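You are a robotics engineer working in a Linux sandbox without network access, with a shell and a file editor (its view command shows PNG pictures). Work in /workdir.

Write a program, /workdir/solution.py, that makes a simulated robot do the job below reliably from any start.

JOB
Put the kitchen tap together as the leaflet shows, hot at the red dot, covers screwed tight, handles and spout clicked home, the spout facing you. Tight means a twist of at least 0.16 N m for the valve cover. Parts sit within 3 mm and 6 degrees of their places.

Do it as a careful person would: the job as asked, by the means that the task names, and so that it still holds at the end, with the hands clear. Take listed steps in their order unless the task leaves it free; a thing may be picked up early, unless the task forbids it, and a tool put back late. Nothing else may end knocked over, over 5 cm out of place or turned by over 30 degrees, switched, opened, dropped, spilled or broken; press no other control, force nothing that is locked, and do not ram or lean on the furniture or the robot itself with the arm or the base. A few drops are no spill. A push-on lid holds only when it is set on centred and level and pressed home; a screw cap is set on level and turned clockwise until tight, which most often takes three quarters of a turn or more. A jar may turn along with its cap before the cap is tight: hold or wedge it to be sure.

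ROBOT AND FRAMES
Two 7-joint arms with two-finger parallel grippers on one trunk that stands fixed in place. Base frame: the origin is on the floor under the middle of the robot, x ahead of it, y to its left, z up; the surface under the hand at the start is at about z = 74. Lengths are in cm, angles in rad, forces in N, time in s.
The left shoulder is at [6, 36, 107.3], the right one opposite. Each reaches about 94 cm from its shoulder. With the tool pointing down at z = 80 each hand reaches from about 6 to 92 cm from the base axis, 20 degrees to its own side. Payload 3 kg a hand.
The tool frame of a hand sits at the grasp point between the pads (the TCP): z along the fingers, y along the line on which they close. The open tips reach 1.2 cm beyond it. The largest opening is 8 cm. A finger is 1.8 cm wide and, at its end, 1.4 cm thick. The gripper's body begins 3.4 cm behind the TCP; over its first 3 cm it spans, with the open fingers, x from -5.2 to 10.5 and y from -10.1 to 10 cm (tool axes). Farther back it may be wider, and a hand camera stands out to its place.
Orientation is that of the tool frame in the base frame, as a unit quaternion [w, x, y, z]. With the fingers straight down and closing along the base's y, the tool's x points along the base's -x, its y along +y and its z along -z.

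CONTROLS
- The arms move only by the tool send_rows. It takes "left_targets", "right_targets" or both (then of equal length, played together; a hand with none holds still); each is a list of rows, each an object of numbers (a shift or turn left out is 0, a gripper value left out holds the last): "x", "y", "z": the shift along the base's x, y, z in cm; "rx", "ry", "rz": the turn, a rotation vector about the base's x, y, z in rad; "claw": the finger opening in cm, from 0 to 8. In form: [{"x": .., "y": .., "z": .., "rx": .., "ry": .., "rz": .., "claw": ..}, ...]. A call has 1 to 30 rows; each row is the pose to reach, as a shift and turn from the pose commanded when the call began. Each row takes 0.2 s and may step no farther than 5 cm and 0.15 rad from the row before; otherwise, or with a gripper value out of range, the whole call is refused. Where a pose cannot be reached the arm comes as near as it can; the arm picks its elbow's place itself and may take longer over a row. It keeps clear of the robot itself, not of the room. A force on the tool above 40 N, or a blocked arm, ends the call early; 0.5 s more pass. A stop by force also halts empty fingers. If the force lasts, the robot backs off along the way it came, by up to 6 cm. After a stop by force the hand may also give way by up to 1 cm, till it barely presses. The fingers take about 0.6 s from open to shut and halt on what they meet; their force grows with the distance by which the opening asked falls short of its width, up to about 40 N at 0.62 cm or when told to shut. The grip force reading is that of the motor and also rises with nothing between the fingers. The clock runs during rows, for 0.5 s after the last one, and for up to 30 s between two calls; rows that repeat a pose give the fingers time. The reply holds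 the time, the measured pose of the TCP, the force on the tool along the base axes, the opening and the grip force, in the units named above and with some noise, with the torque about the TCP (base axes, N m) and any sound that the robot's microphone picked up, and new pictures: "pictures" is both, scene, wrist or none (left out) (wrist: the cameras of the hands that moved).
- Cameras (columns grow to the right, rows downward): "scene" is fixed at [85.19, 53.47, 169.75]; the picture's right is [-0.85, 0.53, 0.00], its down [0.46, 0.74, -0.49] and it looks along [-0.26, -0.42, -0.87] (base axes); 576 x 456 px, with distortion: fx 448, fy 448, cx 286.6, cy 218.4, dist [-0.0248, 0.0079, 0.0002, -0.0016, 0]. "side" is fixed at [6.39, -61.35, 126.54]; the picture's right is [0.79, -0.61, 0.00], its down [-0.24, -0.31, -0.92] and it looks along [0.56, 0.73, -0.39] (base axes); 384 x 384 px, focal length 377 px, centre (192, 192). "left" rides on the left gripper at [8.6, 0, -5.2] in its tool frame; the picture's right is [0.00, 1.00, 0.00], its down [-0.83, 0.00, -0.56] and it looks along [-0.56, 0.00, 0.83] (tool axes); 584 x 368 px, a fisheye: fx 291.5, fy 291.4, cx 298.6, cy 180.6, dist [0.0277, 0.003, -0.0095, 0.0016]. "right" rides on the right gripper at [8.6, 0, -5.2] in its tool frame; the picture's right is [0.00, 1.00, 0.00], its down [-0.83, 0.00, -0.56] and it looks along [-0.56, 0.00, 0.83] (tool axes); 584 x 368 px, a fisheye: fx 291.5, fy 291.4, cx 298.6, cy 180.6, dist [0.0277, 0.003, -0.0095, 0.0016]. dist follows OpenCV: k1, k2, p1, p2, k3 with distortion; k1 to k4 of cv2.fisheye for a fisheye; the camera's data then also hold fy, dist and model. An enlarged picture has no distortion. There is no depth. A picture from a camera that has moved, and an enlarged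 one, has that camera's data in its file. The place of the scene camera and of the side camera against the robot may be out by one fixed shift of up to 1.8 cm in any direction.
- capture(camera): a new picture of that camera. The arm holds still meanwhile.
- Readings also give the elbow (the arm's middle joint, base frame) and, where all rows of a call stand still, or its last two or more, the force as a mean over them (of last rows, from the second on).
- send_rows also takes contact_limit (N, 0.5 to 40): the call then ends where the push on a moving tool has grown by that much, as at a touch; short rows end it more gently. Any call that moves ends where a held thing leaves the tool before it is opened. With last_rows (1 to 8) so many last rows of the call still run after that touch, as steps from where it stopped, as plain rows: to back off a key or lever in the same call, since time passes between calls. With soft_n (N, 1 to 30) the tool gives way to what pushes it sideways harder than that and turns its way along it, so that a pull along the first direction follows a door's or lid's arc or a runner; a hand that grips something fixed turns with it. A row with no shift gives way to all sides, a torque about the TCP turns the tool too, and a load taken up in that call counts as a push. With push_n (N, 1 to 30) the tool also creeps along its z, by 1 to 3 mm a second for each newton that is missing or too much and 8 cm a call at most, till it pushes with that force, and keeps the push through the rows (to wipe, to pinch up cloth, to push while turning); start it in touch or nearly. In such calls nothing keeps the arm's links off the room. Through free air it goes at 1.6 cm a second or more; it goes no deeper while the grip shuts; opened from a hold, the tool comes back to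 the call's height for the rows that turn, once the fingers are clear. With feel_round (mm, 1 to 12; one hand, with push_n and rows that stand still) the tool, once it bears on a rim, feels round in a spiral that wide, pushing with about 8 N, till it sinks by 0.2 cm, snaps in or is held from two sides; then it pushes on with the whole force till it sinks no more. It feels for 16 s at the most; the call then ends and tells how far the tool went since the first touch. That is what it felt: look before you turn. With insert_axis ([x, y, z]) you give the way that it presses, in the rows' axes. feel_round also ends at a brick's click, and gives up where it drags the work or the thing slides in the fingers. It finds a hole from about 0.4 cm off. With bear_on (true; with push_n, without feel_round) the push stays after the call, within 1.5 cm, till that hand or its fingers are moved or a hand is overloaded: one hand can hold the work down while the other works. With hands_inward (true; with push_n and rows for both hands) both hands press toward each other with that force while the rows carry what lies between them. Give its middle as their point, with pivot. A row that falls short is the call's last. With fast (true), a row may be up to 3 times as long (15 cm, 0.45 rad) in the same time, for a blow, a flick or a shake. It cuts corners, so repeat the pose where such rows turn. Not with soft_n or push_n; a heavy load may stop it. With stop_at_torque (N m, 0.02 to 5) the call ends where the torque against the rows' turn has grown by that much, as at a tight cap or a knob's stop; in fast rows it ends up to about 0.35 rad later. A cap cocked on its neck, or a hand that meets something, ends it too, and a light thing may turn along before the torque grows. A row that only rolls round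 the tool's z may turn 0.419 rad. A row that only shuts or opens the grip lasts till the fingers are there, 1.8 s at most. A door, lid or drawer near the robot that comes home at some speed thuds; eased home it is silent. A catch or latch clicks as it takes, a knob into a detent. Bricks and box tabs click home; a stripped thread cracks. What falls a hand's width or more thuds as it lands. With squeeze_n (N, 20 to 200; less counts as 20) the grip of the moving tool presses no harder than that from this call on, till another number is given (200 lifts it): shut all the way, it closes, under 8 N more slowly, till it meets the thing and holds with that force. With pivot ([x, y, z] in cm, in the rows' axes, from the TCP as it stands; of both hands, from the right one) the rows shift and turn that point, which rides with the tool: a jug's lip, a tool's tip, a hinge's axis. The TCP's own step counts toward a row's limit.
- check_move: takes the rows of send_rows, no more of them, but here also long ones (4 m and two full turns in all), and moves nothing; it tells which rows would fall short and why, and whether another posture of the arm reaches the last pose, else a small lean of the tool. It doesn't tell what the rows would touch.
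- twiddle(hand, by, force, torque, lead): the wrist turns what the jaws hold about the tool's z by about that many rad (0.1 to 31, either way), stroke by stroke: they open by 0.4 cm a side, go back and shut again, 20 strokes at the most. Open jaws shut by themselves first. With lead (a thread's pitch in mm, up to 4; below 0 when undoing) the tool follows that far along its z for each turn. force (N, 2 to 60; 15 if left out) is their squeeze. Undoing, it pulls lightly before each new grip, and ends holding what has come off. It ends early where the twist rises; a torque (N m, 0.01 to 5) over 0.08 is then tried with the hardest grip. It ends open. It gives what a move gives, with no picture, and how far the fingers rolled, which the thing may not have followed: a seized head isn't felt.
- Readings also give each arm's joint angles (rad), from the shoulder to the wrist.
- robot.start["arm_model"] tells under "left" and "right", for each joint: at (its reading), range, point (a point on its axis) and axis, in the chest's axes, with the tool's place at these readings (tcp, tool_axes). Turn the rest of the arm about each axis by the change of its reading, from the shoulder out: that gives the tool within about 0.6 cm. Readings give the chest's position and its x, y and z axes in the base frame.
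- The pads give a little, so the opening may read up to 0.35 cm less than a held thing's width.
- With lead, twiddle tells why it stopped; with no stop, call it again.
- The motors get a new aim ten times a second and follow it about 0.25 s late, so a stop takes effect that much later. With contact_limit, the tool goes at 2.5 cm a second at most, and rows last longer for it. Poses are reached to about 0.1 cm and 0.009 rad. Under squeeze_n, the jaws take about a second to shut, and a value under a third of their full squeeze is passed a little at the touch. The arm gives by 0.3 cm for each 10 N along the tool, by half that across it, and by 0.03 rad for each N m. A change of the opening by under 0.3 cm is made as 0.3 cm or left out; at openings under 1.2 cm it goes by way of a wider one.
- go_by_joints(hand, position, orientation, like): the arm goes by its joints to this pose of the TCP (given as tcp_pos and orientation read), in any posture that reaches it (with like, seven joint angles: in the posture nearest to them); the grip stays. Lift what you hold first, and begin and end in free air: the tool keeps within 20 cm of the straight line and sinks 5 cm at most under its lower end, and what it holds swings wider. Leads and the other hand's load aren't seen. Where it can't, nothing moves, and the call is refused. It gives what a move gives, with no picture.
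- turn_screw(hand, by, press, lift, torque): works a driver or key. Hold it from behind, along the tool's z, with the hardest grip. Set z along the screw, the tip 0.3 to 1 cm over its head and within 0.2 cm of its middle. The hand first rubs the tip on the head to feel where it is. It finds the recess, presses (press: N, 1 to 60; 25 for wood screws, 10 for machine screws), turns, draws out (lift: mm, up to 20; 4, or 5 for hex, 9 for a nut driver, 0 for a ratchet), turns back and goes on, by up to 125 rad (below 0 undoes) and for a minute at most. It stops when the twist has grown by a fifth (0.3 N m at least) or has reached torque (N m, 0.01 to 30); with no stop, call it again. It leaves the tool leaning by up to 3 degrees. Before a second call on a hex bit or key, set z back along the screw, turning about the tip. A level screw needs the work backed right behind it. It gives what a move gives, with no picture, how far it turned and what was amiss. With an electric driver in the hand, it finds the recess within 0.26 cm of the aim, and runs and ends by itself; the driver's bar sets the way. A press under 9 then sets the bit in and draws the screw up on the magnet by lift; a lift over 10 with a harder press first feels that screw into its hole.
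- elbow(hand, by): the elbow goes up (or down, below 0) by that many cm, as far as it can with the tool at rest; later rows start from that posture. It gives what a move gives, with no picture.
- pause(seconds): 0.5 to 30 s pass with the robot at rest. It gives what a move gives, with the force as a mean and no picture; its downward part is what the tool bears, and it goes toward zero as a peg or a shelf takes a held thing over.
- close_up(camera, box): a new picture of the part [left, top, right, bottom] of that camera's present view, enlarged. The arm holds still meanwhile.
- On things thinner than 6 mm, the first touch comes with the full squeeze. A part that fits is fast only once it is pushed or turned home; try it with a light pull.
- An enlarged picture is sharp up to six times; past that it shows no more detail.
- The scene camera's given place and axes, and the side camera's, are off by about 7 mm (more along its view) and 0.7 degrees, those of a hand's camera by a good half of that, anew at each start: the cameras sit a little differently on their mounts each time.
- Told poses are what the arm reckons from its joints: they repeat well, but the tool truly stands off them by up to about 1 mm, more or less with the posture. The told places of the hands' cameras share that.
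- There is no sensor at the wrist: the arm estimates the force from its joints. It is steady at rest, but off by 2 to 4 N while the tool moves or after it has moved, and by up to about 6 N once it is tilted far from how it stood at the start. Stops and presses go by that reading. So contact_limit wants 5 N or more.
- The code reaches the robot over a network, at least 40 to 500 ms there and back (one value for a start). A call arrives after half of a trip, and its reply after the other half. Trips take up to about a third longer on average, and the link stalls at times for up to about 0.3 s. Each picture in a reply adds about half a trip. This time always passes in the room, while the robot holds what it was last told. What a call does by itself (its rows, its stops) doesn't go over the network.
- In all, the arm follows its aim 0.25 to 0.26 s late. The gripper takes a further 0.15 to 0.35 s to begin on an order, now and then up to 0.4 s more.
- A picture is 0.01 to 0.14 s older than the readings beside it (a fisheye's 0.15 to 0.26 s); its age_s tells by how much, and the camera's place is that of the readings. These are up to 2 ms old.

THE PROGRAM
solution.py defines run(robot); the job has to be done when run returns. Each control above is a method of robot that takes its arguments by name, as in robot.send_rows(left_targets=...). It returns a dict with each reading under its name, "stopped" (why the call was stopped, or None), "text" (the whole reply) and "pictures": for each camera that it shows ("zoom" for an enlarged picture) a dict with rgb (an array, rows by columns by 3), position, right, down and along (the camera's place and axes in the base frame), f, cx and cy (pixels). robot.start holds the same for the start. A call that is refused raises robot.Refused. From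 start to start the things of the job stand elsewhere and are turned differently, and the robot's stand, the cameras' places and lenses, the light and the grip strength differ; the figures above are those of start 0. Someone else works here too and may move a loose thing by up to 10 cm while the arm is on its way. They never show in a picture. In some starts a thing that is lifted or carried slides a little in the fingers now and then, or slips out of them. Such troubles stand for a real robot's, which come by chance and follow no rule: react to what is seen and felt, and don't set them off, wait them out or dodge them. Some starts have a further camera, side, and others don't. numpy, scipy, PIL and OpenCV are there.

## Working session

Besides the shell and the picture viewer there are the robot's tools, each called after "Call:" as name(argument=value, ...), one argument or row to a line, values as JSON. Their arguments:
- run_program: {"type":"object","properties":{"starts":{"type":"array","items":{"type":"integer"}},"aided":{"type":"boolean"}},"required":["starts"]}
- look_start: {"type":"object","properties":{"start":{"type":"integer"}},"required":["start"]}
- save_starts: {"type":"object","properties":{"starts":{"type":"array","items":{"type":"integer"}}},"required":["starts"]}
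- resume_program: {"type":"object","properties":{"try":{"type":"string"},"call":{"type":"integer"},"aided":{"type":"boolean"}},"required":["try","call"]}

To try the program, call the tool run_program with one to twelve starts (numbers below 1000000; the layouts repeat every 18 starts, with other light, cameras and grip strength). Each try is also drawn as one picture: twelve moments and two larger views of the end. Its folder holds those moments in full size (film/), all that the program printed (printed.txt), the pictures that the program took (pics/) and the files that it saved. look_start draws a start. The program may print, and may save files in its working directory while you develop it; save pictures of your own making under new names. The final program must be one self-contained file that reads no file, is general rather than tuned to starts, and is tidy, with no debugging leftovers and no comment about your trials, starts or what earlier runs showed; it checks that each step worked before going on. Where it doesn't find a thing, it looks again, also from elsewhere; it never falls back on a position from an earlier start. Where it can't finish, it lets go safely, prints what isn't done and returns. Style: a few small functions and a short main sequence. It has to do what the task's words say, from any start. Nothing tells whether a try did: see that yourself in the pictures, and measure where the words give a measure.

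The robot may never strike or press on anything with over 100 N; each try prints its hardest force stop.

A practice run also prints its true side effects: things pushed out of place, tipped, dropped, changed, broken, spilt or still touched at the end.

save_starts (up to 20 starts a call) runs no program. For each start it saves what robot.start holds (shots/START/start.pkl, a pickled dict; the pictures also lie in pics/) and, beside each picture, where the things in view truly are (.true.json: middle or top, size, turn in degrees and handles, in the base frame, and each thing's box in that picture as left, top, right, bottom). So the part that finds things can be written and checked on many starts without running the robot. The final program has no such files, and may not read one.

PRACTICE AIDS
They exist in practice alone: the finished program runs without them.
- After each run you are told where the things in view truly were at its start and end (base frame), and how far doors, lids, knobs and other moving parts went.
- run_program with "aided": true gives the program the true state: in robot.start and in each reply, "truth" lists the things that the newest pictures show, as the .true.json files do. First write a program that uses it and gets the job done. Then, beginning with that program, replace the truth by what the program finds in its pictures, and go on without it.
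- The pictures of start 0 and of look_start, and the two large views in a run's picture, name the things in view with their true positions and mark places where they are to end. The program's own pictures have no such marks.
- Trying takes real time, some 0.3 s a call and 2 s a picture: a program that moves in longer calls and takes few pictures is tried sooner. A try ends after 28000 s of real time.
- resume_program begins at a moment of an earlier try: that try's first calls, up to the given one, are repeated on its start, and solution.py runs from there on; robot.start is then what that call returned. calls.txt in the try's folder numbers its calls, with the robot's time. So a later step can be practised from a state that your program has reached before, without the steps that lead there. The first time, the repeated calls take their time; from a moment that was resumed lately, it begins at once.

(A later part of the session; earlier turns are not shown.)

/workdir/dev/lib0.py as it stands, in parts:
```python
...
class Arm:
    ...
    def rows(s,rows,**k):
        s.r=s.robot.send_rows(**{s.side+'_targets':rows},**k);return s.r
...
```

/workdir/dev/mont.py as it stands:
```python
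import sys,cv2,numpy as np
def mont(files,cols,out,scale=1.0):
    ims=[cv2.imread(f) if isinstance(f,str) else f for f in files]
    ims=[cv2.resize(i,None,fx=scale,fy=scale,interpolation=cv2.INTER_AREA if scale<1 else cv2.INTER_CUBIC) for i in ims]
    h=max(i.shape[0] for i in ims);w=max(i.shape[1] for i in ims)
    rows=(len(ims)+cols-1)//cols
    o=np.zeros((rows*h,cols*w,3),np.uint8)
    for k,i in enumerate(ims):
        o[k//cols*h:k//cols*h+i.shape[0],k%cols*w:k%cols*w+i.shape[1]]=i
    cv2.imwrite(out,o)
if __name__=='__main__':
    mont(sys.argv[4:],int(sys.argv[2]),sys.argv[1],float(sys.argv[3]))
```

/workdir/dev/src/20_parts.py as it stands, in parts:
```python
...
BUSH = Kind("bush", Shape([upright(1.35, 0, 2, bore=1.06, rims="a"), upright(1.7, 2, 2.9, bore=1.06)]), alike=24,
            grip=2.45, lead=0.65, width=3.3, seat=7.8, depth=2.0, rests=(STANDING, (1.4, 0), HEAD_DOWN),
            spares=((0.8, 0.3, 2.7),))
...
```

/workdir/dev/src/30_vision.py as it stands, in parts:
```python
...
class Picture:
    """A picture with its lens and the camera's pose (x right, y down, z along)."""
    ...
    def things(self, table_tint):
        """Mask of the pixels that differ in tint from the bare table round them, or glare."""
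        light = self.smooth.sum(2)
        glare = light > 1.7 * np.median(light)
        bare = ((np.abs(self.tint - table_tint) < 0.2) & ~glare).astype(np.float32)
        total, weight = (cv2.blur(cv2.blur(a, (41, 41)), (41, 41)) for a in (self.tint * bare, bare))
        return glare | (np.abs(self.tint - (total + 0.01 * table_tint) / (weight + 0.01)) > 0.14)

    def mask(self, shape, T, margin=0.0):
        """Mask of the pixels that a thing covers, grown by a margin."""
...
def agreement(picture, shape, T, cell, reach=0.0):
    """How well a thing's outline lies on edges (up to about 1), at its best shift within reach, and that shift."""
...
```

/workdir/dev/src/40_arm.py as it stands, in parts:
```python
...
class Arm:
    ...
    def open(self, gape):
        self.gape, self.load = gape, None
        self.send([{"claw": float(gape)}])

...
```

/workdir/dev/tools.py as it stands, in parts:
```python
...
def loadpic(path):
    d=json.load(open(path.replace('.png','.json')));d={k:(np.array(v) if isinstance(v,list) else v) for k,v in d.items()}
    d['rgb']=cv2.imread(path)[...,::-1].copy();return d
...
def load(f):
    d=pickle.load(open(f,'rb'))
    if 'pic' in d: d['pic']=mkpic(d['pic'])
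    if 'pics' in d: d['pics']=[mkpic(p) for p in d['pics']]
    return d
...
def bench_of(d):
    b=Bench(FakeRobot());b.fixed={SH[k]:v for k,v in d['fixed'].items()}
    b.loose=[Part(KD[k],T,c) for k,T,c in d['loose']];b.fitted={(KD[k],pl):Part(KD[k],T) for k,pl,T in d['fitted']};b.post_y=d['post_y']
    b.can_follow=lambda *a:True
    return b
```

```bash
cd /workdir; grep -v "genexpr" runs/051_start85/log.txt | cut -c1-230 | sed -n '/PLAN.*spout/,$p' | head -24; python3 - <<'E'
import json
L=[json.loads(l) for l in open('/workdir/runs/051_start85/joints.txt')]
for n,s,p,e,q in L:
    if n>=315: print(n,s[0],[round(x) for x in p],[round(x) for x in e],[round(x,2) for x in q])
E
```

```text
PLAN #297 spout  [63.7 -6.6 75.2 90. ] ('right', 2.2, array([ 66. , -21.8,  75.6,   0.6,   0.3,  -1.1]), array([64.1, 13.6, 97.2,  0.9, -0.3,  1.8]), 0) cpu 0.1
   fit 364 sight_spout spout 0.62 [65.66 14.19 87.79  3.8  -2.93]
   fit 365 sight_spout spout 0.48 [65.88 13.8  87.93  4.93 -1.25]
   fit 366 sight_spout spout 0.62 [65.64 14.2  87.78  3.71 -2.92]
   fit 367 sight_spout spout 0.62 [65.64 14.2  87.78  3.7  -2.91]
   fit 368 sight_spout spout 0.63 [65.65 14.19 87.77  3.73 -2.9 ]
   fit 369 sight_spout spout 0.63 [65.64 14.2  87.77  3.71 -2.9 ]
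   fit 370 sight_spout spout 0.61 [65.62 14.21 87.78  3.51 -2.9 ]
   fit 371 sight_spout spout 0.56 [65.6  14.25 87.85  3.75 -1.05]
   fit 372 sight_spout SPIGOT 0.64 [65.6  14.28 87.87  3.71 -2.9 ]
  LOAD True 2.28 [ 0.02 -0.33  0.67] [ 0.08  0.01 -0.03] true-fit None
   fit 373 socket_shift FLANGE 1.02 [64.56 13.97 81.8   0.    0.1 ]
  shift [ 0.03 -0.01  0.  ]
  push 8 left 0.22 off [0.01 0.02] F [0.2, 2.1, 1.1] True
  # 319 send_ro 777.0 heard: snap
  push 30 left 0.1 off [-0.12  0.05] F [-0.2, 2.4, -2.3] True
  seen spout True (-0.28, 0)
  touch reseat left [64.1 14.  96.9  1.  -0.3  0.  -1.4]
  # 331 send_ro 810.0 heard: pop
Trying again: the right arm fell short.
Trying again: there is no free way for the left arm.
Trying again: there is no free way for the left arm.
Trying again: there is no free way for the left arm.
Trying again: there is no free way for the left arm.
316 r [64, 13, 102] [26, -26, 131] [0.31, 0.53, 0.43, 1.71, 1.07, 0.41, -2.06]
317 r [64, 13, 101] [27, -26, 130] [0.31, 0.55, 0.44, 1.71, 1.09, 0.4, -2.09]
318 r [64, 13, 97] [28, -26, 129] [0.29, 0.62, 0.47, 1.71, 1.14, 0.35, -2.18]
319 r [64, 13, 97] [28, -26, 129] [0.29, 0.62, 0.48, 1.71, 1.15, 0.34, -2.19]
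320 r [64, 13, 97] [28, -25, 129] [0.29, 0.62, 0.47, 1.7, 1.12, 0.35, -2.17]
321 r [63, 8, 103] [24, -29, 134] [0.19, 0.39, 0.47, 1.87, 1.14, 0.46, -2.15]
322 l [38, 50, 108] [-7, 37, 137] [-0.12, -0.66, -0.27, 2.65, -0.18, 1.15, -0.26]
323 r [50, 6, 114] [14, -29, 138] [0.57, 0.07, 0.19, 1.83, -0.02, 1.13, 0.02]
325 r [38, -50, 108] [-8, -39, 137] [-0.01, -0.68, -0.36, 2.64, -0.24, 1.16, -0.2]
327 l [38, 50, 108] [-7, 37, 137] [-0.12, -0.66, -0.27, 2.65, -0.18, 1.15, -0.26]
328 l [63, 8, 103] [27, 24, 129] [0.41, 0.59, 0.4, 1.52, -1.04, 1.75, -0.36]
329 l [64, 14, 97] [28, 26, 129] [0.33, 0.58, 0.36, 1.67, -1.07, 1.59, -0.3]
330 l [64, 14, 97] [28, 26, 129] [0.33, 0.59, 0.36, 1.66, -1.06, 1.6, -0.33]
331 l [64, 14, 100] [27, 26, 131] [0.33, 0.54, 0.36, 1.66, -1.06, 1.62, -0.34]
332 l [64, 14, 101] [26, 26, 131] [0.33, 0.53, 0.36, 1.65, -1.05, 1.64, -0.39]
333 l [64, 14, 103] [26, 26, 131] [0.33, 0.5, 0.37, 1.64, -1.04, 1.65, -0.39]
334 r [44, -6, 102] [4, -32, 140] [0.19, -0.28, 0.5, 2.62, -0.24, 0.4, 0.8]
335 l [63, 9, 108] [30, 29, 128] [-0.02, 0.74, 1.05, 1.47, -1.35, 2.06, -0.36]
336 l [62, 5, 113] [30, 26, 127] [0.14, 0.75, 1.01, 1.28, -1.36, 2.16, -0.43]
337 l [62, 5, 113] [30, 25, 128] [0.14, 0.75, 1.01, 1.28, -1.36, 2.15, -0.43]
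338 l [61, 2, 118] [28, 22, 126] [0.29, 0.79, 0.98, 1.08, -1.43, 2.25, -0.54]
339 l [60, 1, 121] [27, 19, 125] [0.44, 0.82, 0.91, 0.87, -1.5, 2.31, -0.66]
340 l [60, 0, 124] [26, 16, 124] [0.56, 0.86, 0.84, 0.68, -1.58, 2.34, -0.8]
341 l [60, 0, 125] [26, 16, 124] [0.57, 0.87, 0.84, 0.67, -1.59, 2.34, -0.81]
342 l [60, 0, 125] [26, 16, 124] [0.57, 0.87, 0.84, 0.67, -1.59, 2.34, -0.81]
343 l [60, 0, 125] [26, 16, 124] [0.57, 0.87, 0.84, 0.67, -1.59, 2.34, -0.81]
344 l [60, 0, 125] [26, 16, 124] [0.57, 0.87, 0.84, 0.67, -1.59, 2.34, -0.81]
345 l [60, 0, 125] [26, 16, 124] [0.57, 0.87, 0.84, 0.67, -1.59, 2.34, -0.81]
346 l [60, 0, 125] [26, 16, 124] [0.57, 0.87, 0.84, 0.67, -1.59, 2.34, -0.81]
347 l [60, 0, 125] [26, 16, 124] [0.57, 0.87, 0.84, 0.67, -1.59, 2.34, -0.81]
348 l [60, 0, 125] [26, 16, 124] [0.57, 0.87, 0.84, 0.67, -1.59, 2.34, -0.81]
349 l [60, 0, 125] [26, 16, 124] [0.57, 0.87, 0.84, 0.67, -1.59, 2.34, -0.81]
350 l [60, 0, 125] [26, 16, 124] [0.57, 0.87, 0.84, 0.67, -1.59, 2.34, -0.81]
351 l [60, 0, 125] [26, 16, 124] [0.57, 0.87, 0.84, 0.67, -1.59, 2.34, -0.81]
352 l [60, 0, 125] [26, 16, 124] [0.57, 0.87, 0.84, 0.67, -1.59, 2.34, -0.81]
353 l [60, 0, 125] [26, 16, 124] [0.57, 0.87, 0.84, 0.67, -1.59, 2.34, -0.81]
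354 l [60, 0, 125] [26, 16, 124] [0.57, 0.87, 0.84, 0.67, -1.59, 2.34, -0.81]
355 l [60, 0, 125] [26, 16, 124] [0.57, 0.87, 0.84, 0.67, -1.59, 2.34, -0.81]
356 l [60, 0, 125] [26, 16, 124] [0.57, 0.87, 0.84, 0.67, -1.59, 2.34, -0.81]
357 l [60, 0, 125] [26, 16, 124] [0.57, 0.87, 0.84, 0.67, -1.59, 2.34, -0.81]
358 l [60, 0, 125] [26, 16, 124] [0.57, 0.87, 0.84, 0.67, -1.59, 2.34, -0.81]
359 l [60, 0, 125] [26, 16, 124] [0.57, 0.87, 0.84, 0.67, -1.59, 2.34, -0.81]
360 l [60, 0, 125] [26, 16, 124] [0.57, 0.87, 0.84, 0.67, -1.59, 2.34, -0.81]
361 l [60, 0, 125] [26, 16, 124] [0.57, 0.87, 0.84, 0.67, -1.59, 2.34, -0.81]
362 l [60, 0, 125] [26, 16, 124] [0.57, 0.87, 0.84, 0.67, -1.59, 2.34, -0.81]
363 l [60, 0, 125] [26, 16, 124] [0.57, 0.87, 0.84, 0.67, -1.59, 2.34, -0.81]
364 l [60, 0, 125] [26, 16, 124] [0.57, 0.87, 0.84, 0.67, -1.59, 2.34, -0.81]
365 l [60, 0, 125] [26, 16, 124] [0.57, 0.87, 0.84, 0.67, -1.59, 2.34, -0.81]
```

View /workdir/runs/051_start85/film.png

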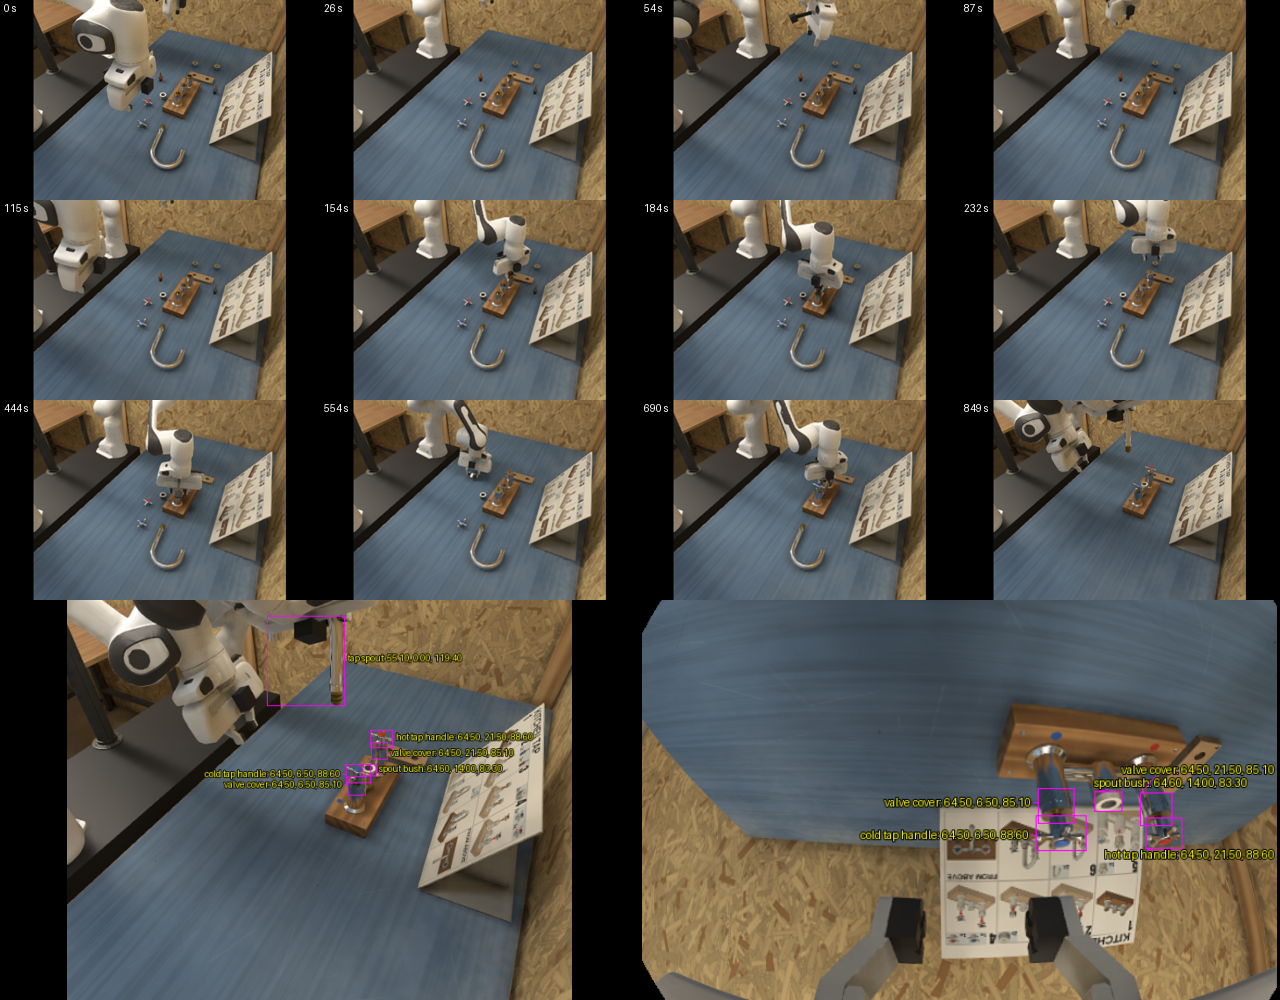

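```bash
cd /workdir; grep -v "genexpr" runs/051_start79/log.txt | cut -c1-230 | sed -n '/PLAN.*bush/,$p' | head -75
```

```text
PLAN #272 bush  [71.4 49.4 74.   0. ] ('left', 3.3, array([71.4, 49.4, 77.1, -0. , -0. , -0.6]), array([69.5,  9. , 84.9, -0. , -0. , -0.8]), 0) cpu 1.5
   recognise 406 1.2 bush  [71.32 49.27 74.    0.   -4.6 ] cpu 1.9
Trying again: the bush is not where it was.
PLAN #282 bush  [71.3 49.3 74.   0. ] ('left', 3.3, array([71.3, 49.3, 77.1, -0. , -0. , -0.9]), array([69.5,  9. , 84.9, -0. , -0. , -0.8]), 0) cpu 1.7
   recognise 433 1.16 bush  [71.33 49.29 74.    0.    9.18] cpu 2.1
Trying again: the bush is not where it was.
PLAN #292 bush  [71.3 49.3 74.   0. ] ('left', 3.3, array([71.3, 49.3, 77.1, -0. , -0. , -0.1]), array([69.5,  9. , 84.9, -0. , -0. , -0.8]), 0) cpu 1.4
Trying again: the bush is not where it was.
   recognise 466 1.38 bush  [77.92 49.56 74.    0.    9.17] cpu 1.9
PLAN #306 bush  [77.9 49.6 74.   0. ] ('left', 3.3, array([77.9, 49.6, 77.1, -0. , -0. , -0.6]), array([69.5,  9. , 84.9, -0. , -0. , -0.8]), 0) cpu 1.4
   recognise 490 1.18 bush  [77.93 49.54 74.    0.    6.89] cpu 2.0
Trying again: the bush is not where it was.
PLAN #316 bush  [77.9 49.5 74.   0. ] ('left', 3.3, array([77.9, 49.5, 77.1, -0. , -0. , -0.9]), array([69.5,  9. , 84.9, -0. , -0. , -0.8]), 0) cpu 1.3
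   recognise 517 1.14 bush  [77.92 49.54 74.    0.    4.57] cpu 1.7
Trying again: the bush is not where it was.
PLAN #326 bush  [77.9 49.5 74.   0. ] ('left', 3.3, array([77.9, 49.5, 77.1, -0. , -0. , -0.2]), array([69.5,  9. , 84.9, -0. , -0. , -0.8]), 0) cpu 1.2
   recognise 544 1.19 bush  [77.92 49.53 74.    0.   -5.66] cpu 1.9
Trying again: the bush is not where it was.
PLAN #336 bush  [77.9 49.5 74.   0. ] ('left', 3.3, array([77.9, 49.5, 77.1,  0. , -0. ,  0.2]), array([69.5,  9. , 84.9, -0. , -0. , -0.8]), 0) cpu 1.3
  # 346 send_ro 813.0 heard: thud STOP the held thing left the tool; the commanded pose is now the 
Trying again: the bush slipped out of the fingers.
   recognise 577 1.29 bush  [ 58.83  51.15  76.9  180.    -4.58] cpu 1.9
PLAN #352 bush  [ 58.8  51.2  76.9 180. ] ('left', 2.7, array([58.8, 51. , 76.4,  0.5, -0. ,  1.5]), array([47.8, -0.9, 76.6,  0.9, -0.2, -1.8]), 95) cpu 3.1
  # 361 send_ro 840.4 STOP the force on the tool passed its limit at 40 N (the readings
   fit 585 check_load bush -0.01 [ 46.07  -6.94  82.51  95.18 165.9 ]
   fit 586 check_load bush 0.26 [ 46.03  -7.1   82.34  84.48 165.14]
  LOAD False 2.77 [0. 0. 0.] [-0. -0. -0.] true-fit None
  push 6 left -0.22 off [0.01 0.04] F [3.6, 1.6, 2.5] False
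SURVEY 1
   recognise 609 1.35 bush  [ 59.03  51.61  76.9  180.     8.52] cpu 1.8
  loose [('spout', '', 76.6, -22.7), ('bush', '', 59.0, 51.6)]
PLAN #396 bush  [ 59.   51.6  76.9 180. ] ('left', 2.7, array([59.1, 51.5, 76.4,  0.5,  0.1,  1.7]), array([47.8, -0.9, 76.6,  0.9, -0.2, -1.8]), 95) cpu 3.4
   fit 618 check_load bush 1.05 [ 46.16  -6.98  82.45  94.92 165.9 ]
   fit 619 check_load bush 1.04 [ 46.16  -6.98  82.44  94.87 165.87]
   load True 2.63 [-0.09 -0.02 -0.  ] [-0.    0.   -0.02] true-fit None
  push 6 left -0.22 off [0.   0.04] F [1.5, 1.3, 3.3] False
   recognise 642 1.07 bush  [ 47.53  -2.2   75.33  80.21 164.46] cpu 1.9
PLAN #418 bush  [47.5 -2.2 75.3 80.2] ('right', 3.3, array([48.3,  0.6, 76.2, -0.8,  0.2,  1.3]), array([47.9, -0.3, 77. ,  0.5, -0.1,  1.3]), 0) cpu 1.3
   fit 650 check_load bush 0.82 [ 47.09  -3.43  82.08   0.21 164.81]
   fit 651 check_load bush 0.82 [ 47.09  -3.43  82.09   0.46 164.95]
   load True 3.32 [ 0.1   0.01 -0.02] [0.   0.   0.01] true-fit None
  push 6 left -0.05 off [0.02 0.08] F [2.2, 3.1, 4.4] False
   recognise 674 1.41 bush  [48.04  0.09 74.    0.   -9.17] cpu 1.9
PLAN #440 bush  [48.   0.1 74.   0. ] ('left', 3.3, array([48. ,  0.1, 77.1, -0. , -0. , -1.5]), array([69.5,  9. , 84.9, -0. , -0. , -0.8]), 0) cpu 2.9
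   fit 682 check_load bush 0.92 [69.47  8.97 90.85  0.27 29.68]
   fit 683 check_load bush 0.92 [69.47  8.97 90.85  0.21 29.78]
   load True 3.27 [ 0.02 -0.09  0.01] [-0. -0.  0.] true-fit None
   fit 684 socket_shift SOCKET 1.14 [69.46  8.95 74.    0.    0.03]
  shift [-0.03 -0.05  0.  ]
  push 8 left 1.67 off [ 0.03 -0.03] F [0.2, -0.7, 3.1] True
  # 456 send_ro 1051.5 the left tool went since the first touch: [-0.11, 0.03, -0.58] STOP it sank and bears again, or is held from two sides; the comm
  seen bush False (1.06, 1)
  touch press_home left [69.5  9.  85.9 -0.  -0.   0.  -0.9]
  push 7 left 1.17 off [0.02 0.01] F [1.1, 0.6, 4.0] True
  push 30 left 0.02 off [0.05 0.02] F [1.5, 1.0, 5.7] True
  seen bush True (0.0, -1)
PLAN #471 spout  [ 71.3 -12.4  75.2  90. ] ('right', 2.2, array([ 70.7, -27.7,  75.6,   0.7,   0.2,  -1.2]), array([69. ,  8.6, 97.2,  0.9, -0.3,  1.8]), 0) cpu 0.1
   fit 702 sight_spout spout 0.57 [70.61  8.66 87.65  4.71  0.6 ]
   fit 703 sight_spout spout 0.57 [70.61  8.66 87.64  4.71  0.61]
   fit 704 sight_spout spout 0.57 [70.61  8.66 87.64  4.71  0.61]
   fit 705 sight_spout spout 0.57 [70.62  8.66 87.65  4.74  0.67]
   fit 706 sight_spout spout 0.45 [70.57  8.66 87.65  4.59  8.28]
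   fit 707 sight_spout spout 0.43 [70.55  8.71 87.69  4.62 10.24]
   fit 708 sight_spout spout 0.42 [70.6   8.65 87.58  3.92 -5.21]
   fit 709 sight_spout spout 0.44 [70.59  8.72 87.65  4.25 -5.59]
   fit 710 sight_spout SPIGOT 0.66 [70.58  8.74 87.71  4.74  0.67]
  LOAD True 2.31 [ 0.31 -0.19  0.34] [ 0.03  0.02 -0.07] true-fit None
   fit 711 socket_shift FLANGE 1.15 [69.4   8.96 81.8   0.    0.05]
  shift [-0.09 -0.03  0.  ]
  push 8 left 0.17 off [ 0.03 -0.02] F [3.4, 0.8, 4.9] True
  # 492 send_ro 1135.6 heard: snap
  push 30 left 0.03 off [-0.02 -0.02] F [0.8, 0.2, 5.2] True
  seen spout True (-0.03, 1)
  seen handle True (0.04, 0)
  seen handle True (0.0, 0)
```

```bash
cd /workdir; for s in 051_start85 051_start87 047_start75; do echo == $s; grep -v "genexpr\|check_place\|recogn\|sight_spout" runs/$s/log.txt | cut -c1-170 | grep  "PLAN.*handle\|PLAN.*valve\|seen valve\|VALVE_HEAD\|seen handle\|Trying\|check_load handle\|push\|feel\|went" | sed -n '1,/seen handle.*XXX/p' | head -42; done
```

```text
== 051_start85
PLAN #74 valve hot [47.2 22.2 74.   0. ] ('left', 2.2, array([47.2, 22.2, 77.5, -0. , -0. , -0.9]), array([64.5, 21.5, 86. , -0. , -0. , -0.5]), 0) cpu 1.6
  push 8 left 0.04 off [0.04 0.  ] F [-0.2, 0.4, 0.7] True
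  seen valve True (0.12, 0)
PLAN #94 valve cold [78.6 26.3 74.   0. ] ('left', 2.2, array([78.6, 26.3, 77.5,  0. , -0. ,  0.5]), array([64.5,  6.5, 86. , -0. , -0. , -1.6]), 0) cpu 0.6
  push 8 left -0.01 off [ 0.01 -0.03] F [-1.6, 1.5, 1.3] True
  seen valve True (0.03, 0)
   fit 209 socket_shift VALVE_HEAD 0.82 [64.54 21.5  82.47  0.   59.97]
  push 8 left 0.84 off [0.1  0.02] F [-1.3, 1.4, 0.9] True
   fit 229 socket_shift VALVE_HEAD 0.92 [  64.52    6.58   82.47    0.   -120.09]
  push 8 left 0.53 off [ 0.07 -0.  ] F [-0.9, 1.1, 0.9] True
PLAN #176 handle hot [50.4  1.9 74.   0. ] ('left', 2.7, array([50.4,  1.9, 76.4, -0. , -0. , -0.8]), array([64.5, 21.5, 89.4, -0. , -0. , -0.8]), 0) cpu 0.6
Trying again: the handle slipped out of the fingers.
PLAN #191 handle  [ 46.5  -1.6  77.2 180. ] ('left', 2.2, array([46.7, -1.7, 76.8,  0.1,  0.5, -3.4]), array([42.3, 22.8, 77.2,  0.9,  0.2, -1.3]), 95) cpu 2.0
   fit 277 check_load handle 0.51 [  44.01   16.87   83.06   94.99 -170.35]
   fit 278 check_load handle 0.7 [  44.06   16.9    82.97   93.04 -168.25]
  push 6 left -0.24 off [0.   0.07] F [-0.1, 1.5, 1.8] False
PLAN #212 handle hot [41.7 21.1 74.9 61. ] ('left', 2.7, array([41.6, 23.1, 76.2, -0.5, -0. , -1.5]), array([64.6, 21.4, 89.4,  0.4,  0.4, -0.8]), 0) cpu 0.1
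   fit 309 check_load handle 0.15 [ 67.38  18.59  94.75   0.63 -89.2 ]
   fit 310 check_load handle 0.58 [ 67.3   18.65  94.87   9.33 -87.94]
  push 8 left 1.58 off [ 0.07 -0.05] F [0.7, 0.2, 0.3] True
  # 229 send_ro 588.3 the left tool went since the first touch: [-0.08, -0.01, -0.16]
  push 30 left 0.15 off [0.19 0.02] F [0.8, 0.2, 4.1] True
  seen handle False (0.18, 1)
  push 7 left 0.08 off [ 0.02 -0.06] F [-1.8, -0.4, 3.7] False
  push 30 left -0.03 off [0.09 0.07] F [-0.8, 1.5, 4.1] True
  seen handle True (0.02, 1)
PLAN #244 handle cold [ 54.7 -11.2  74.    0. ] ('left', 2.7, array([ 54.7, -11.2,  76.4,  -0. ,  -0. ,  -0.9]), array([64.5,  6.5, 89.4, -0. , -0. , -0.8]), 0) cpu 0.9
   fit 329 check_load handle 0.54 [64.63  6.5  96.05  0.23 90.1 ]
   fit 330 check_load handle 0.59 [64.6   6.44 96.05  1.23 89.35]
  push 8 left 0.16 off [ 0.05 -0.05] F [-1.1, 0.5, 0.4] True
  push 30 left 0.05 off [ 0.05 -0.02] F [-1.7, 0.8, 0.2] True
  seen handle True (0.06, 0)
  push 8 left 2.05 off [ 0.01 -0.01] F [-0.7, 1.0, 1.3] True
  # 281 send_ro 697.1 the left tool went since the first touch: [-0.1, 0.04, -0.78] STOP it sank and bears again, or is held from two sides; the comm
  push 7 left 1.17 off [0.05 0.01] F [-0.2, 1.1, 2.0] True
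  push 30 left -0.02 off [-0.01  0.13] F [-0.5, 0.7, 5.1] True
  push 8 left 0.22 off [0.01 0.02] F [0.2, 2.1, 1.1] True
  push 30 left 0.1 off [-0.12  0.05] F [-0.2, 2.4, -2.3] True
Trying again: the right arm fell short.
Trying again: there is no free way for the left arm.
Trying again: there is no free way for the left arm.
Trying again: there is no free way for the left arm.
== 051_start87
PLAN #74 valve hot [57.  17.1 74.   0. ] ('left', 2.2, array([56.9, 17.1, 77.5, -0. , -0.1, -0.1]), array([64.6, 16.6, 86. , -0.1,  0. , -1.6]), 0) cpu 0.9
  push 8 left -0.04 off [0.01 0.02] F [1.0, -0.4, 0.9] True
  seen valve True (0.04, 1)
PLAN #95 valve cold [77.2 17.6 74.   0. ] ('left', 2.2, array([77.2, 17.6, 77.5, -0. , -0. , -0.9]), array([64.5,  1.6, 86. , -0. ,  0. , -1.6]), 0) cpu 1.0
  push 8 left 0.01 off [ 0.02 -0.01] F [1.3, -2.2, 1.3] True
  seen valve True (0.12, -1)
   fit 209 socket_shift VALVE_HEAD 0.75 [ 64.61  16.55  82.47   0.   -59.78]
  push 8 left 0.55 off [-0.03 -0.01] F [0.5, -0.5, 0.9] True
   fit 229 socket_shift VALVE_HEAD 0.86 [64.66  1.64 82.47  0.   -1.15]
  push 8 left 0.84 off [0.04 0.03] F [-0.2, -0.6, 1.0] True
PLAN #176 handle hot [39.4  1.  74.   0. ] ('left', 2.7, array([39.4,  1. , 76.4, -0. , -0. , -1.3]), array([64.6, 16.6, 89.4, -0. , -0. , -0.8]), 0) cpu 0.7
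Trying again: the handle slipped out of the fingers.
PLAN #193 handle  [ 45.5  -6.   77.2 180. ] ('left', 2.2, array([45.7, -5.9, 76.8, -0.1,  0.4, -2.8]), array([41.7, -1.2, 77.1,  1. , -0.3, -1.8]), 95) cpu 1.4
   fit 277 check_load handle 0.51 [ 39.96  -7.39  82.58  94.79 160.38]
   fit 278 check_load handle 0.53 [ 39.96  -7.25  82.22  88.23 166.85]
  push 6 left -0.24 off [ 0.01 -0.02] F [1.8, 1.3, -0.3] False
PLAN #216 handle hot [42.5 -2.4 74.9 61. ] ('right', 2.7, array([42.2, -0.4, 76.2, -0.5, -0.1,  1.7]), array([64.6, 16.5, 89.4,  0.4, -0.4,  0.8]), 0) cpu 0.2
   fit 309 check_load handle 0.34 [ 62.13  14.16  95.09   0.33 179.85]
   fit 310 check_load handle 0.49 [ 62.2   14.19  95.13   3.02 179.26]
  push 8 left 0.03 off [0.06 0.03] F [-0.5, 0.9, 3.7] False
  push 30 left -0.07 off [-0.07 -0.04] F [0.2, 1.6, 1.6] False
  seen handle True (-0.12, 1)
PLAN #240 handle cold [ 50.6 -21.8  74.    0. ] ('right', 2.7, array([ 50.6, -21.8,  76.4,   0. ,  -0. ,   0.9]), array([64.5,  1.6, 89.4,  0. , -0. ,  0.8]), 0) cpu 0.6
   fit 324 check_load handle 0.63 [64.51  1.53 95.86  0.03 -0.17]
   fit 325 check_load handle 0.64 [64.53  1.53 95.87  0.54 -0.38]
  push 8 left -0.0 off [ 0.01 -0.  ] F [0.7, 1.1, 1.2] False
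  push 30 left -0.12 off [0.08 0.01] F [0.9, 0.9, 1.9] True
  seen handle True (0.08, 0)
  push 8 left 1.7 off [ 0.01 -0.03] F [1.9, -0.8, 1.2] True
  # 280 send_ro 684.5 the left tool went since the first touch: [-0.07, -0.05, -0.57]
  push 7 left 1.13 off [0.01 0.06] F [-0.2, -1.3, 1.5] True
  push 30 left 0.02 off [ 0.11 -0.02] F [1.3, 0.1, 3.1] True
  push 8 left 0.4 off [ 0. -0.] F [-1.7, 3.6, 2.1] True
  push 30 left 0.18 off [-0.34  0.25] F [-3.9, 1.7, 2.6] True
  seen handle True (-0.07, 1)
  seen handle True (0.07, 0)
== 047_start75
PLAN #75 valve hot [54.3 23.  74.   0. ] ('left', 2.2, array([54.3, 23. , 77.5, -0. , -0. , -0.9]), array([64.6, 11.6, 86. , -0. ,  0. , -1.6]), 0) cpu 1.4
  push 8 left 0.02 off [-0.06 -0.06] F [-0.5, -1.3, -0.5] True
  seen valve True (0.02, 0)
PLAN #96 valve cold [85.7 39.7 74.   0. ] ('left', 2.2, array([85.6, 40. , 77.4, -0.3, -0.2, -1.1]), array([64.5, -3.1, 85.9, -0.3,  0. , -1.6]), 0) cpu 0.4
  push 8 left 0.08 off [-0.01  0.02] F [0.3, 2.1, 0.0] False
  seen valve True (0.02, -2)
   fit 39 socket_shift VALVE_HEAD 0.7 [64.57 11.53 82.47  0.   -0.11]
  push 8 left 0.57 off [0.01 0.01] F [1.2, -1.4, -2.4] True
   fit 55 socket_shift VALVE_HEAD 0.92 [64.57 -3.38 82.47  0.   -2.29]
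  push 8 left 0.59 off [-0.04  0.05] F [-0.3, 2.2, 0.2] True
PLAN #180 handle hot [ 57.9 -15.1  74.    0. ] ('right', 2.7, array([ 57.9, -15.1,  76.4,   0. ,  -0. ,   0.7]), array([64.6, 11.6, 89.4,  0. , -0. ,  0.8]), 0) cpu 0.5
   fit 69 check_load handle 0.58 [64.66 11.57 95.99  0.17 -0.66]
   fit 70 check_load handle 0.57 [64.68 11.59 95.96  0.34 -0.8 ]
  push 8 left 0.08 off [0.08 0.04] F [-1.3, -0.9, 0.1] True
  push 30 left -0.03 off [0.01 0.04] F [-1.2, -0.9, 0.5] True
  seen handle True (-0.13, 0)
PLAN #201 handle cold [41.4 -7.6 74.   0. ] ('right', 2.7, array([41.4, -7.6, 76.4,  0. ,  0. ,  1.8]), array([64.5, -3.4, 89.4,  0. , -0. ,  0.8]), 0) cpu 0.6
   fit 80 check_load handle 0.55 [64.57 -3.39 95.94  0.53 -0.67]
   fit 81 check_load handle 0.62 [64.61 -3.37 95.95  1.31 -0.77]
  push 8 left 0.05 off [0.   0.01] F [-0.1, -2.0, 0.2] True
  push 30 left -0.09 off [0.06 0.03] F [-0.4, -2.4, 0.5] True
  seen handle True (0.03, 0)
Trying again: the bush has slid too far in the jaws.
  push 6 left 0.05 off [ 0.05 -0.02] F [2.1, 0.5, 0.3] False
  push 8 left 1.75 off [ 0.06 -0.07] F [2.0, 2.2, 0.0] True
  # 264 send_ro 664.0 the left tool went since the first touch: [-0.01, 0.17, -0.83] STOP it sank and bears again, or is held from two sides; the comm
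  push 7 left 0.84 off [-0.   -0.02] F [2.1, 1.6, 0.4] True
  push 30 left -0.03 off [ 0.11 -0.06] F [1.4, -2.1, 0.9] True
  push 8 left 0.28 off [-0.05 -0.01] F [-1.2, -1.7, 4.5] True
  push 30 left 0.12 off [-0.17  0.1 ] F [-5.7, -1.3, 4.7] True
  seen handle True (-0.1, 0)
  seen handle True (-0.02, 0)
```

```bash
cd /workdir/dev; ls ../runs/051_start79/pics | grep "^2[78]" | grep png | tr '\n' ' '; sed -n 272,282p ../runs/051_start79/calls.txt; cat > t37.py <<'E'
from tools import *
R='/workdir/runs/051_start79/'
d=load(sorted(glob.glob(R+'40[0-5]_plan.pkl'))[-1]);b=bench_of(d)
import re
f=sorted(g for g in glob.glob(R+'pics/27[2-9]_left.png'))[0];print(f)
pic=Picture(loadpic(f),d['mounts'][0]);th=pic.things(d['tints'][0])
part=[p for p in b.loose if p.kind is BUSH][0];place=pic.mask(BUSH.shape,part.pose)
print((th&place).sum()/place.sum(),agreement(pic,BUSH.shape,part.pose,.1,.3))
im=pic.rgb[...,::-1].copy();m=im.copy();m[th]=(0,0,255);m[pic.mask(BUSH.shape,part.pose,.8)&~pic.mask(BUSH.shape,part.pose,.7)]=(0,255,0)
cv2.imwrite('a.png',np.hstack([im,m]))
E
python3 t37.py
```

```text
273_right.png 274_zoom.png 276_zoom.png 285_right.png 286_zoom.png 272 699.9 s check_move
273 701.2 s send_rows
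274 704.4 s send_rows
275 704.7 s capture
276 705.1 s close_up
277 707.5 s close_up
278 708.7 s send_rows
279 710.9 s send_rows
280 713.4 s send_rows
281 713.7 s capture
282 715.8 s check_moveTraceback (most recent call last):
  File "/workdir/dev/t37.py", line 3, in <module>
    d=load(sorted(glob.glob(R+'40[0-5]_plan.pkl'))[-1]);b=bench_of(d)
           ~~~~~~~~~~~~~~~~~~~~~~~~~~~~~~~~~~~~~~~^^^^
IndexError: list index out of range
```

View /workdir/dev/a.png

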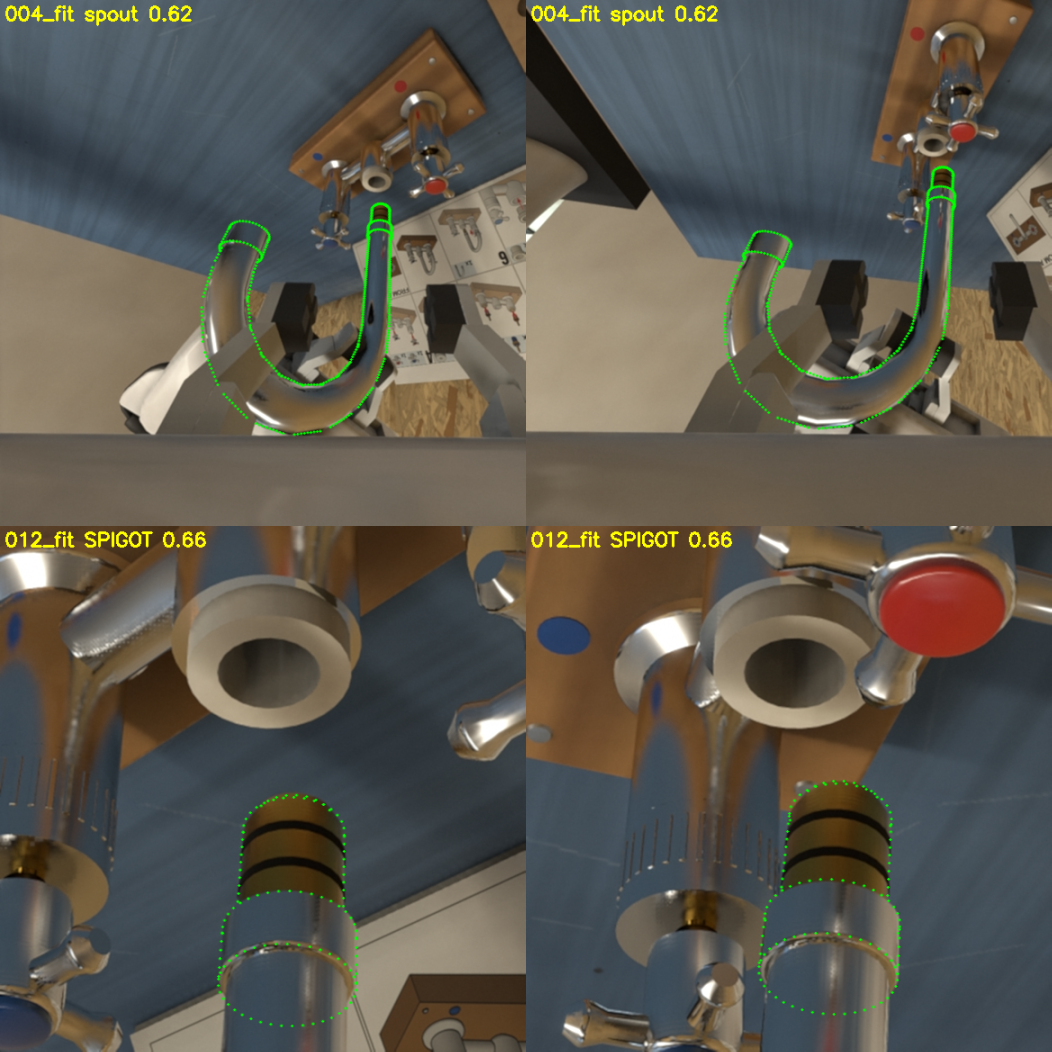

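```bash
cd /workdir/dev; ls ../runs/051_start79/*plan.pkl | tr '\n' ' ' | sed 's#../runs/051_start79/##g'; sed -i "s/40\[0-5\]_plan/3[6-9][0-9]_plan/; s/pics\/27\[2-9\]_left.png/pics\/*_left.png/; s/))\[0\];print(f)/) if 205<int(g[-12:-9]))[int(sys.argv[1])];print(f)/" t37.py; ls ../runs/051_start79/pics | grep left.png | tr '\n' ' '; grep -n capture ../runs/051_start79/calls.txt | cut -d: -f1 | tr '\n' ' '
```

```text
170_plan.pkl 185_plan.pkl 200_plan.pkl 230_plan.pkl 273_plan.pkl 293_plan.pkl 308_plan.pkl 338_plan.pkl 368_plan.pkl 383_plan.pkl 410_plan.pkl 437_plan.pkl 467_plan.pkl 494_plan.pkl 521_plan.pkl 548_plan.pkl 578_plan.pkl 611_plan.pkl 643_plan.pkl 675_plan.pkl 695_plan.pkl 000_left.png 004_left.png 006_left.png 009_left.png 065_left.png 074_left.png 079_left.png 097_left.png 121_left.png 144_left.png 156_left.png 161_left.png 197_left.png 232_left.png 255_left.png 267_left.png 316_left.png 323_left.png 327_left.png 333_left.png 337_left.png 344_left.png 347_left.png 352_left.png 358_left.png 362_left.png 368_left.png 372_left.png 379_left.png 383_left.png 394_left.png 401_left.png 416_left.png 418_left.png 421_left.png 423_left.png 425_left.png 427_left.png 429_left.png 445_left.png 461_left.png 491_left.png 3 5 7 10 12 14 53 59 63 68 70 72 78 98 118 128 133 164 195 217 228 234 245 250 275 281 285 291 295 302 304 309 315 319 325 329 335 339 350 356 371 373 375 377 379 381 383 388 390 392 394 399 414 421 436 443 474 
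```

```bash
cd /workdir/dev; cat > t37.py <<'E'
from tools import *
R='/workdir/runs/051_start79/'
d=load(R+'383_plan.pkl');b=bench_of(d)
fs=sorted(g for g in glob.glob(R+'pics/*.png') if 'zoom' not in g and '/000' not in g);rows=[]
for f in fs[24:27:2]:
    print(f)
    pic=Picture(loadpic(f),d['mounts'][0]);th=pic.things(d['tints'][0])
    part=[p for p in b.loose if p.kind is BUSH][0];place=pic.mask(BUSH.shape,part.pose)
    print((th&place).sum()/place.sum(),agreement(pic,BUSH.shape,part.pose,.1,.3))
    im=pic.rgb[...,::-1].copy();m=im.copy();m[th]=(0,0,255);m[pic.mask(BUSH.shape,part.pose,.8)&~pic.mask(BUSH.shape,part.pose,.7)]=(0,255,0)
    rows.append(np.hstack([im,m]))
cv2.imwrite('a.png',np.vstack(rows))
E
python3 t37.py
```

```text
/workdir/runs/051_start79/pics/316_left.png
0.9863527806209484 (np.float64(1.1035422969764066), array([-4,  0]))
/workdir/runs/051_start79/pics/327_left.png
0.9962610469068661 (np.float64(1.1334322158478791), array([-2,  0]))
```

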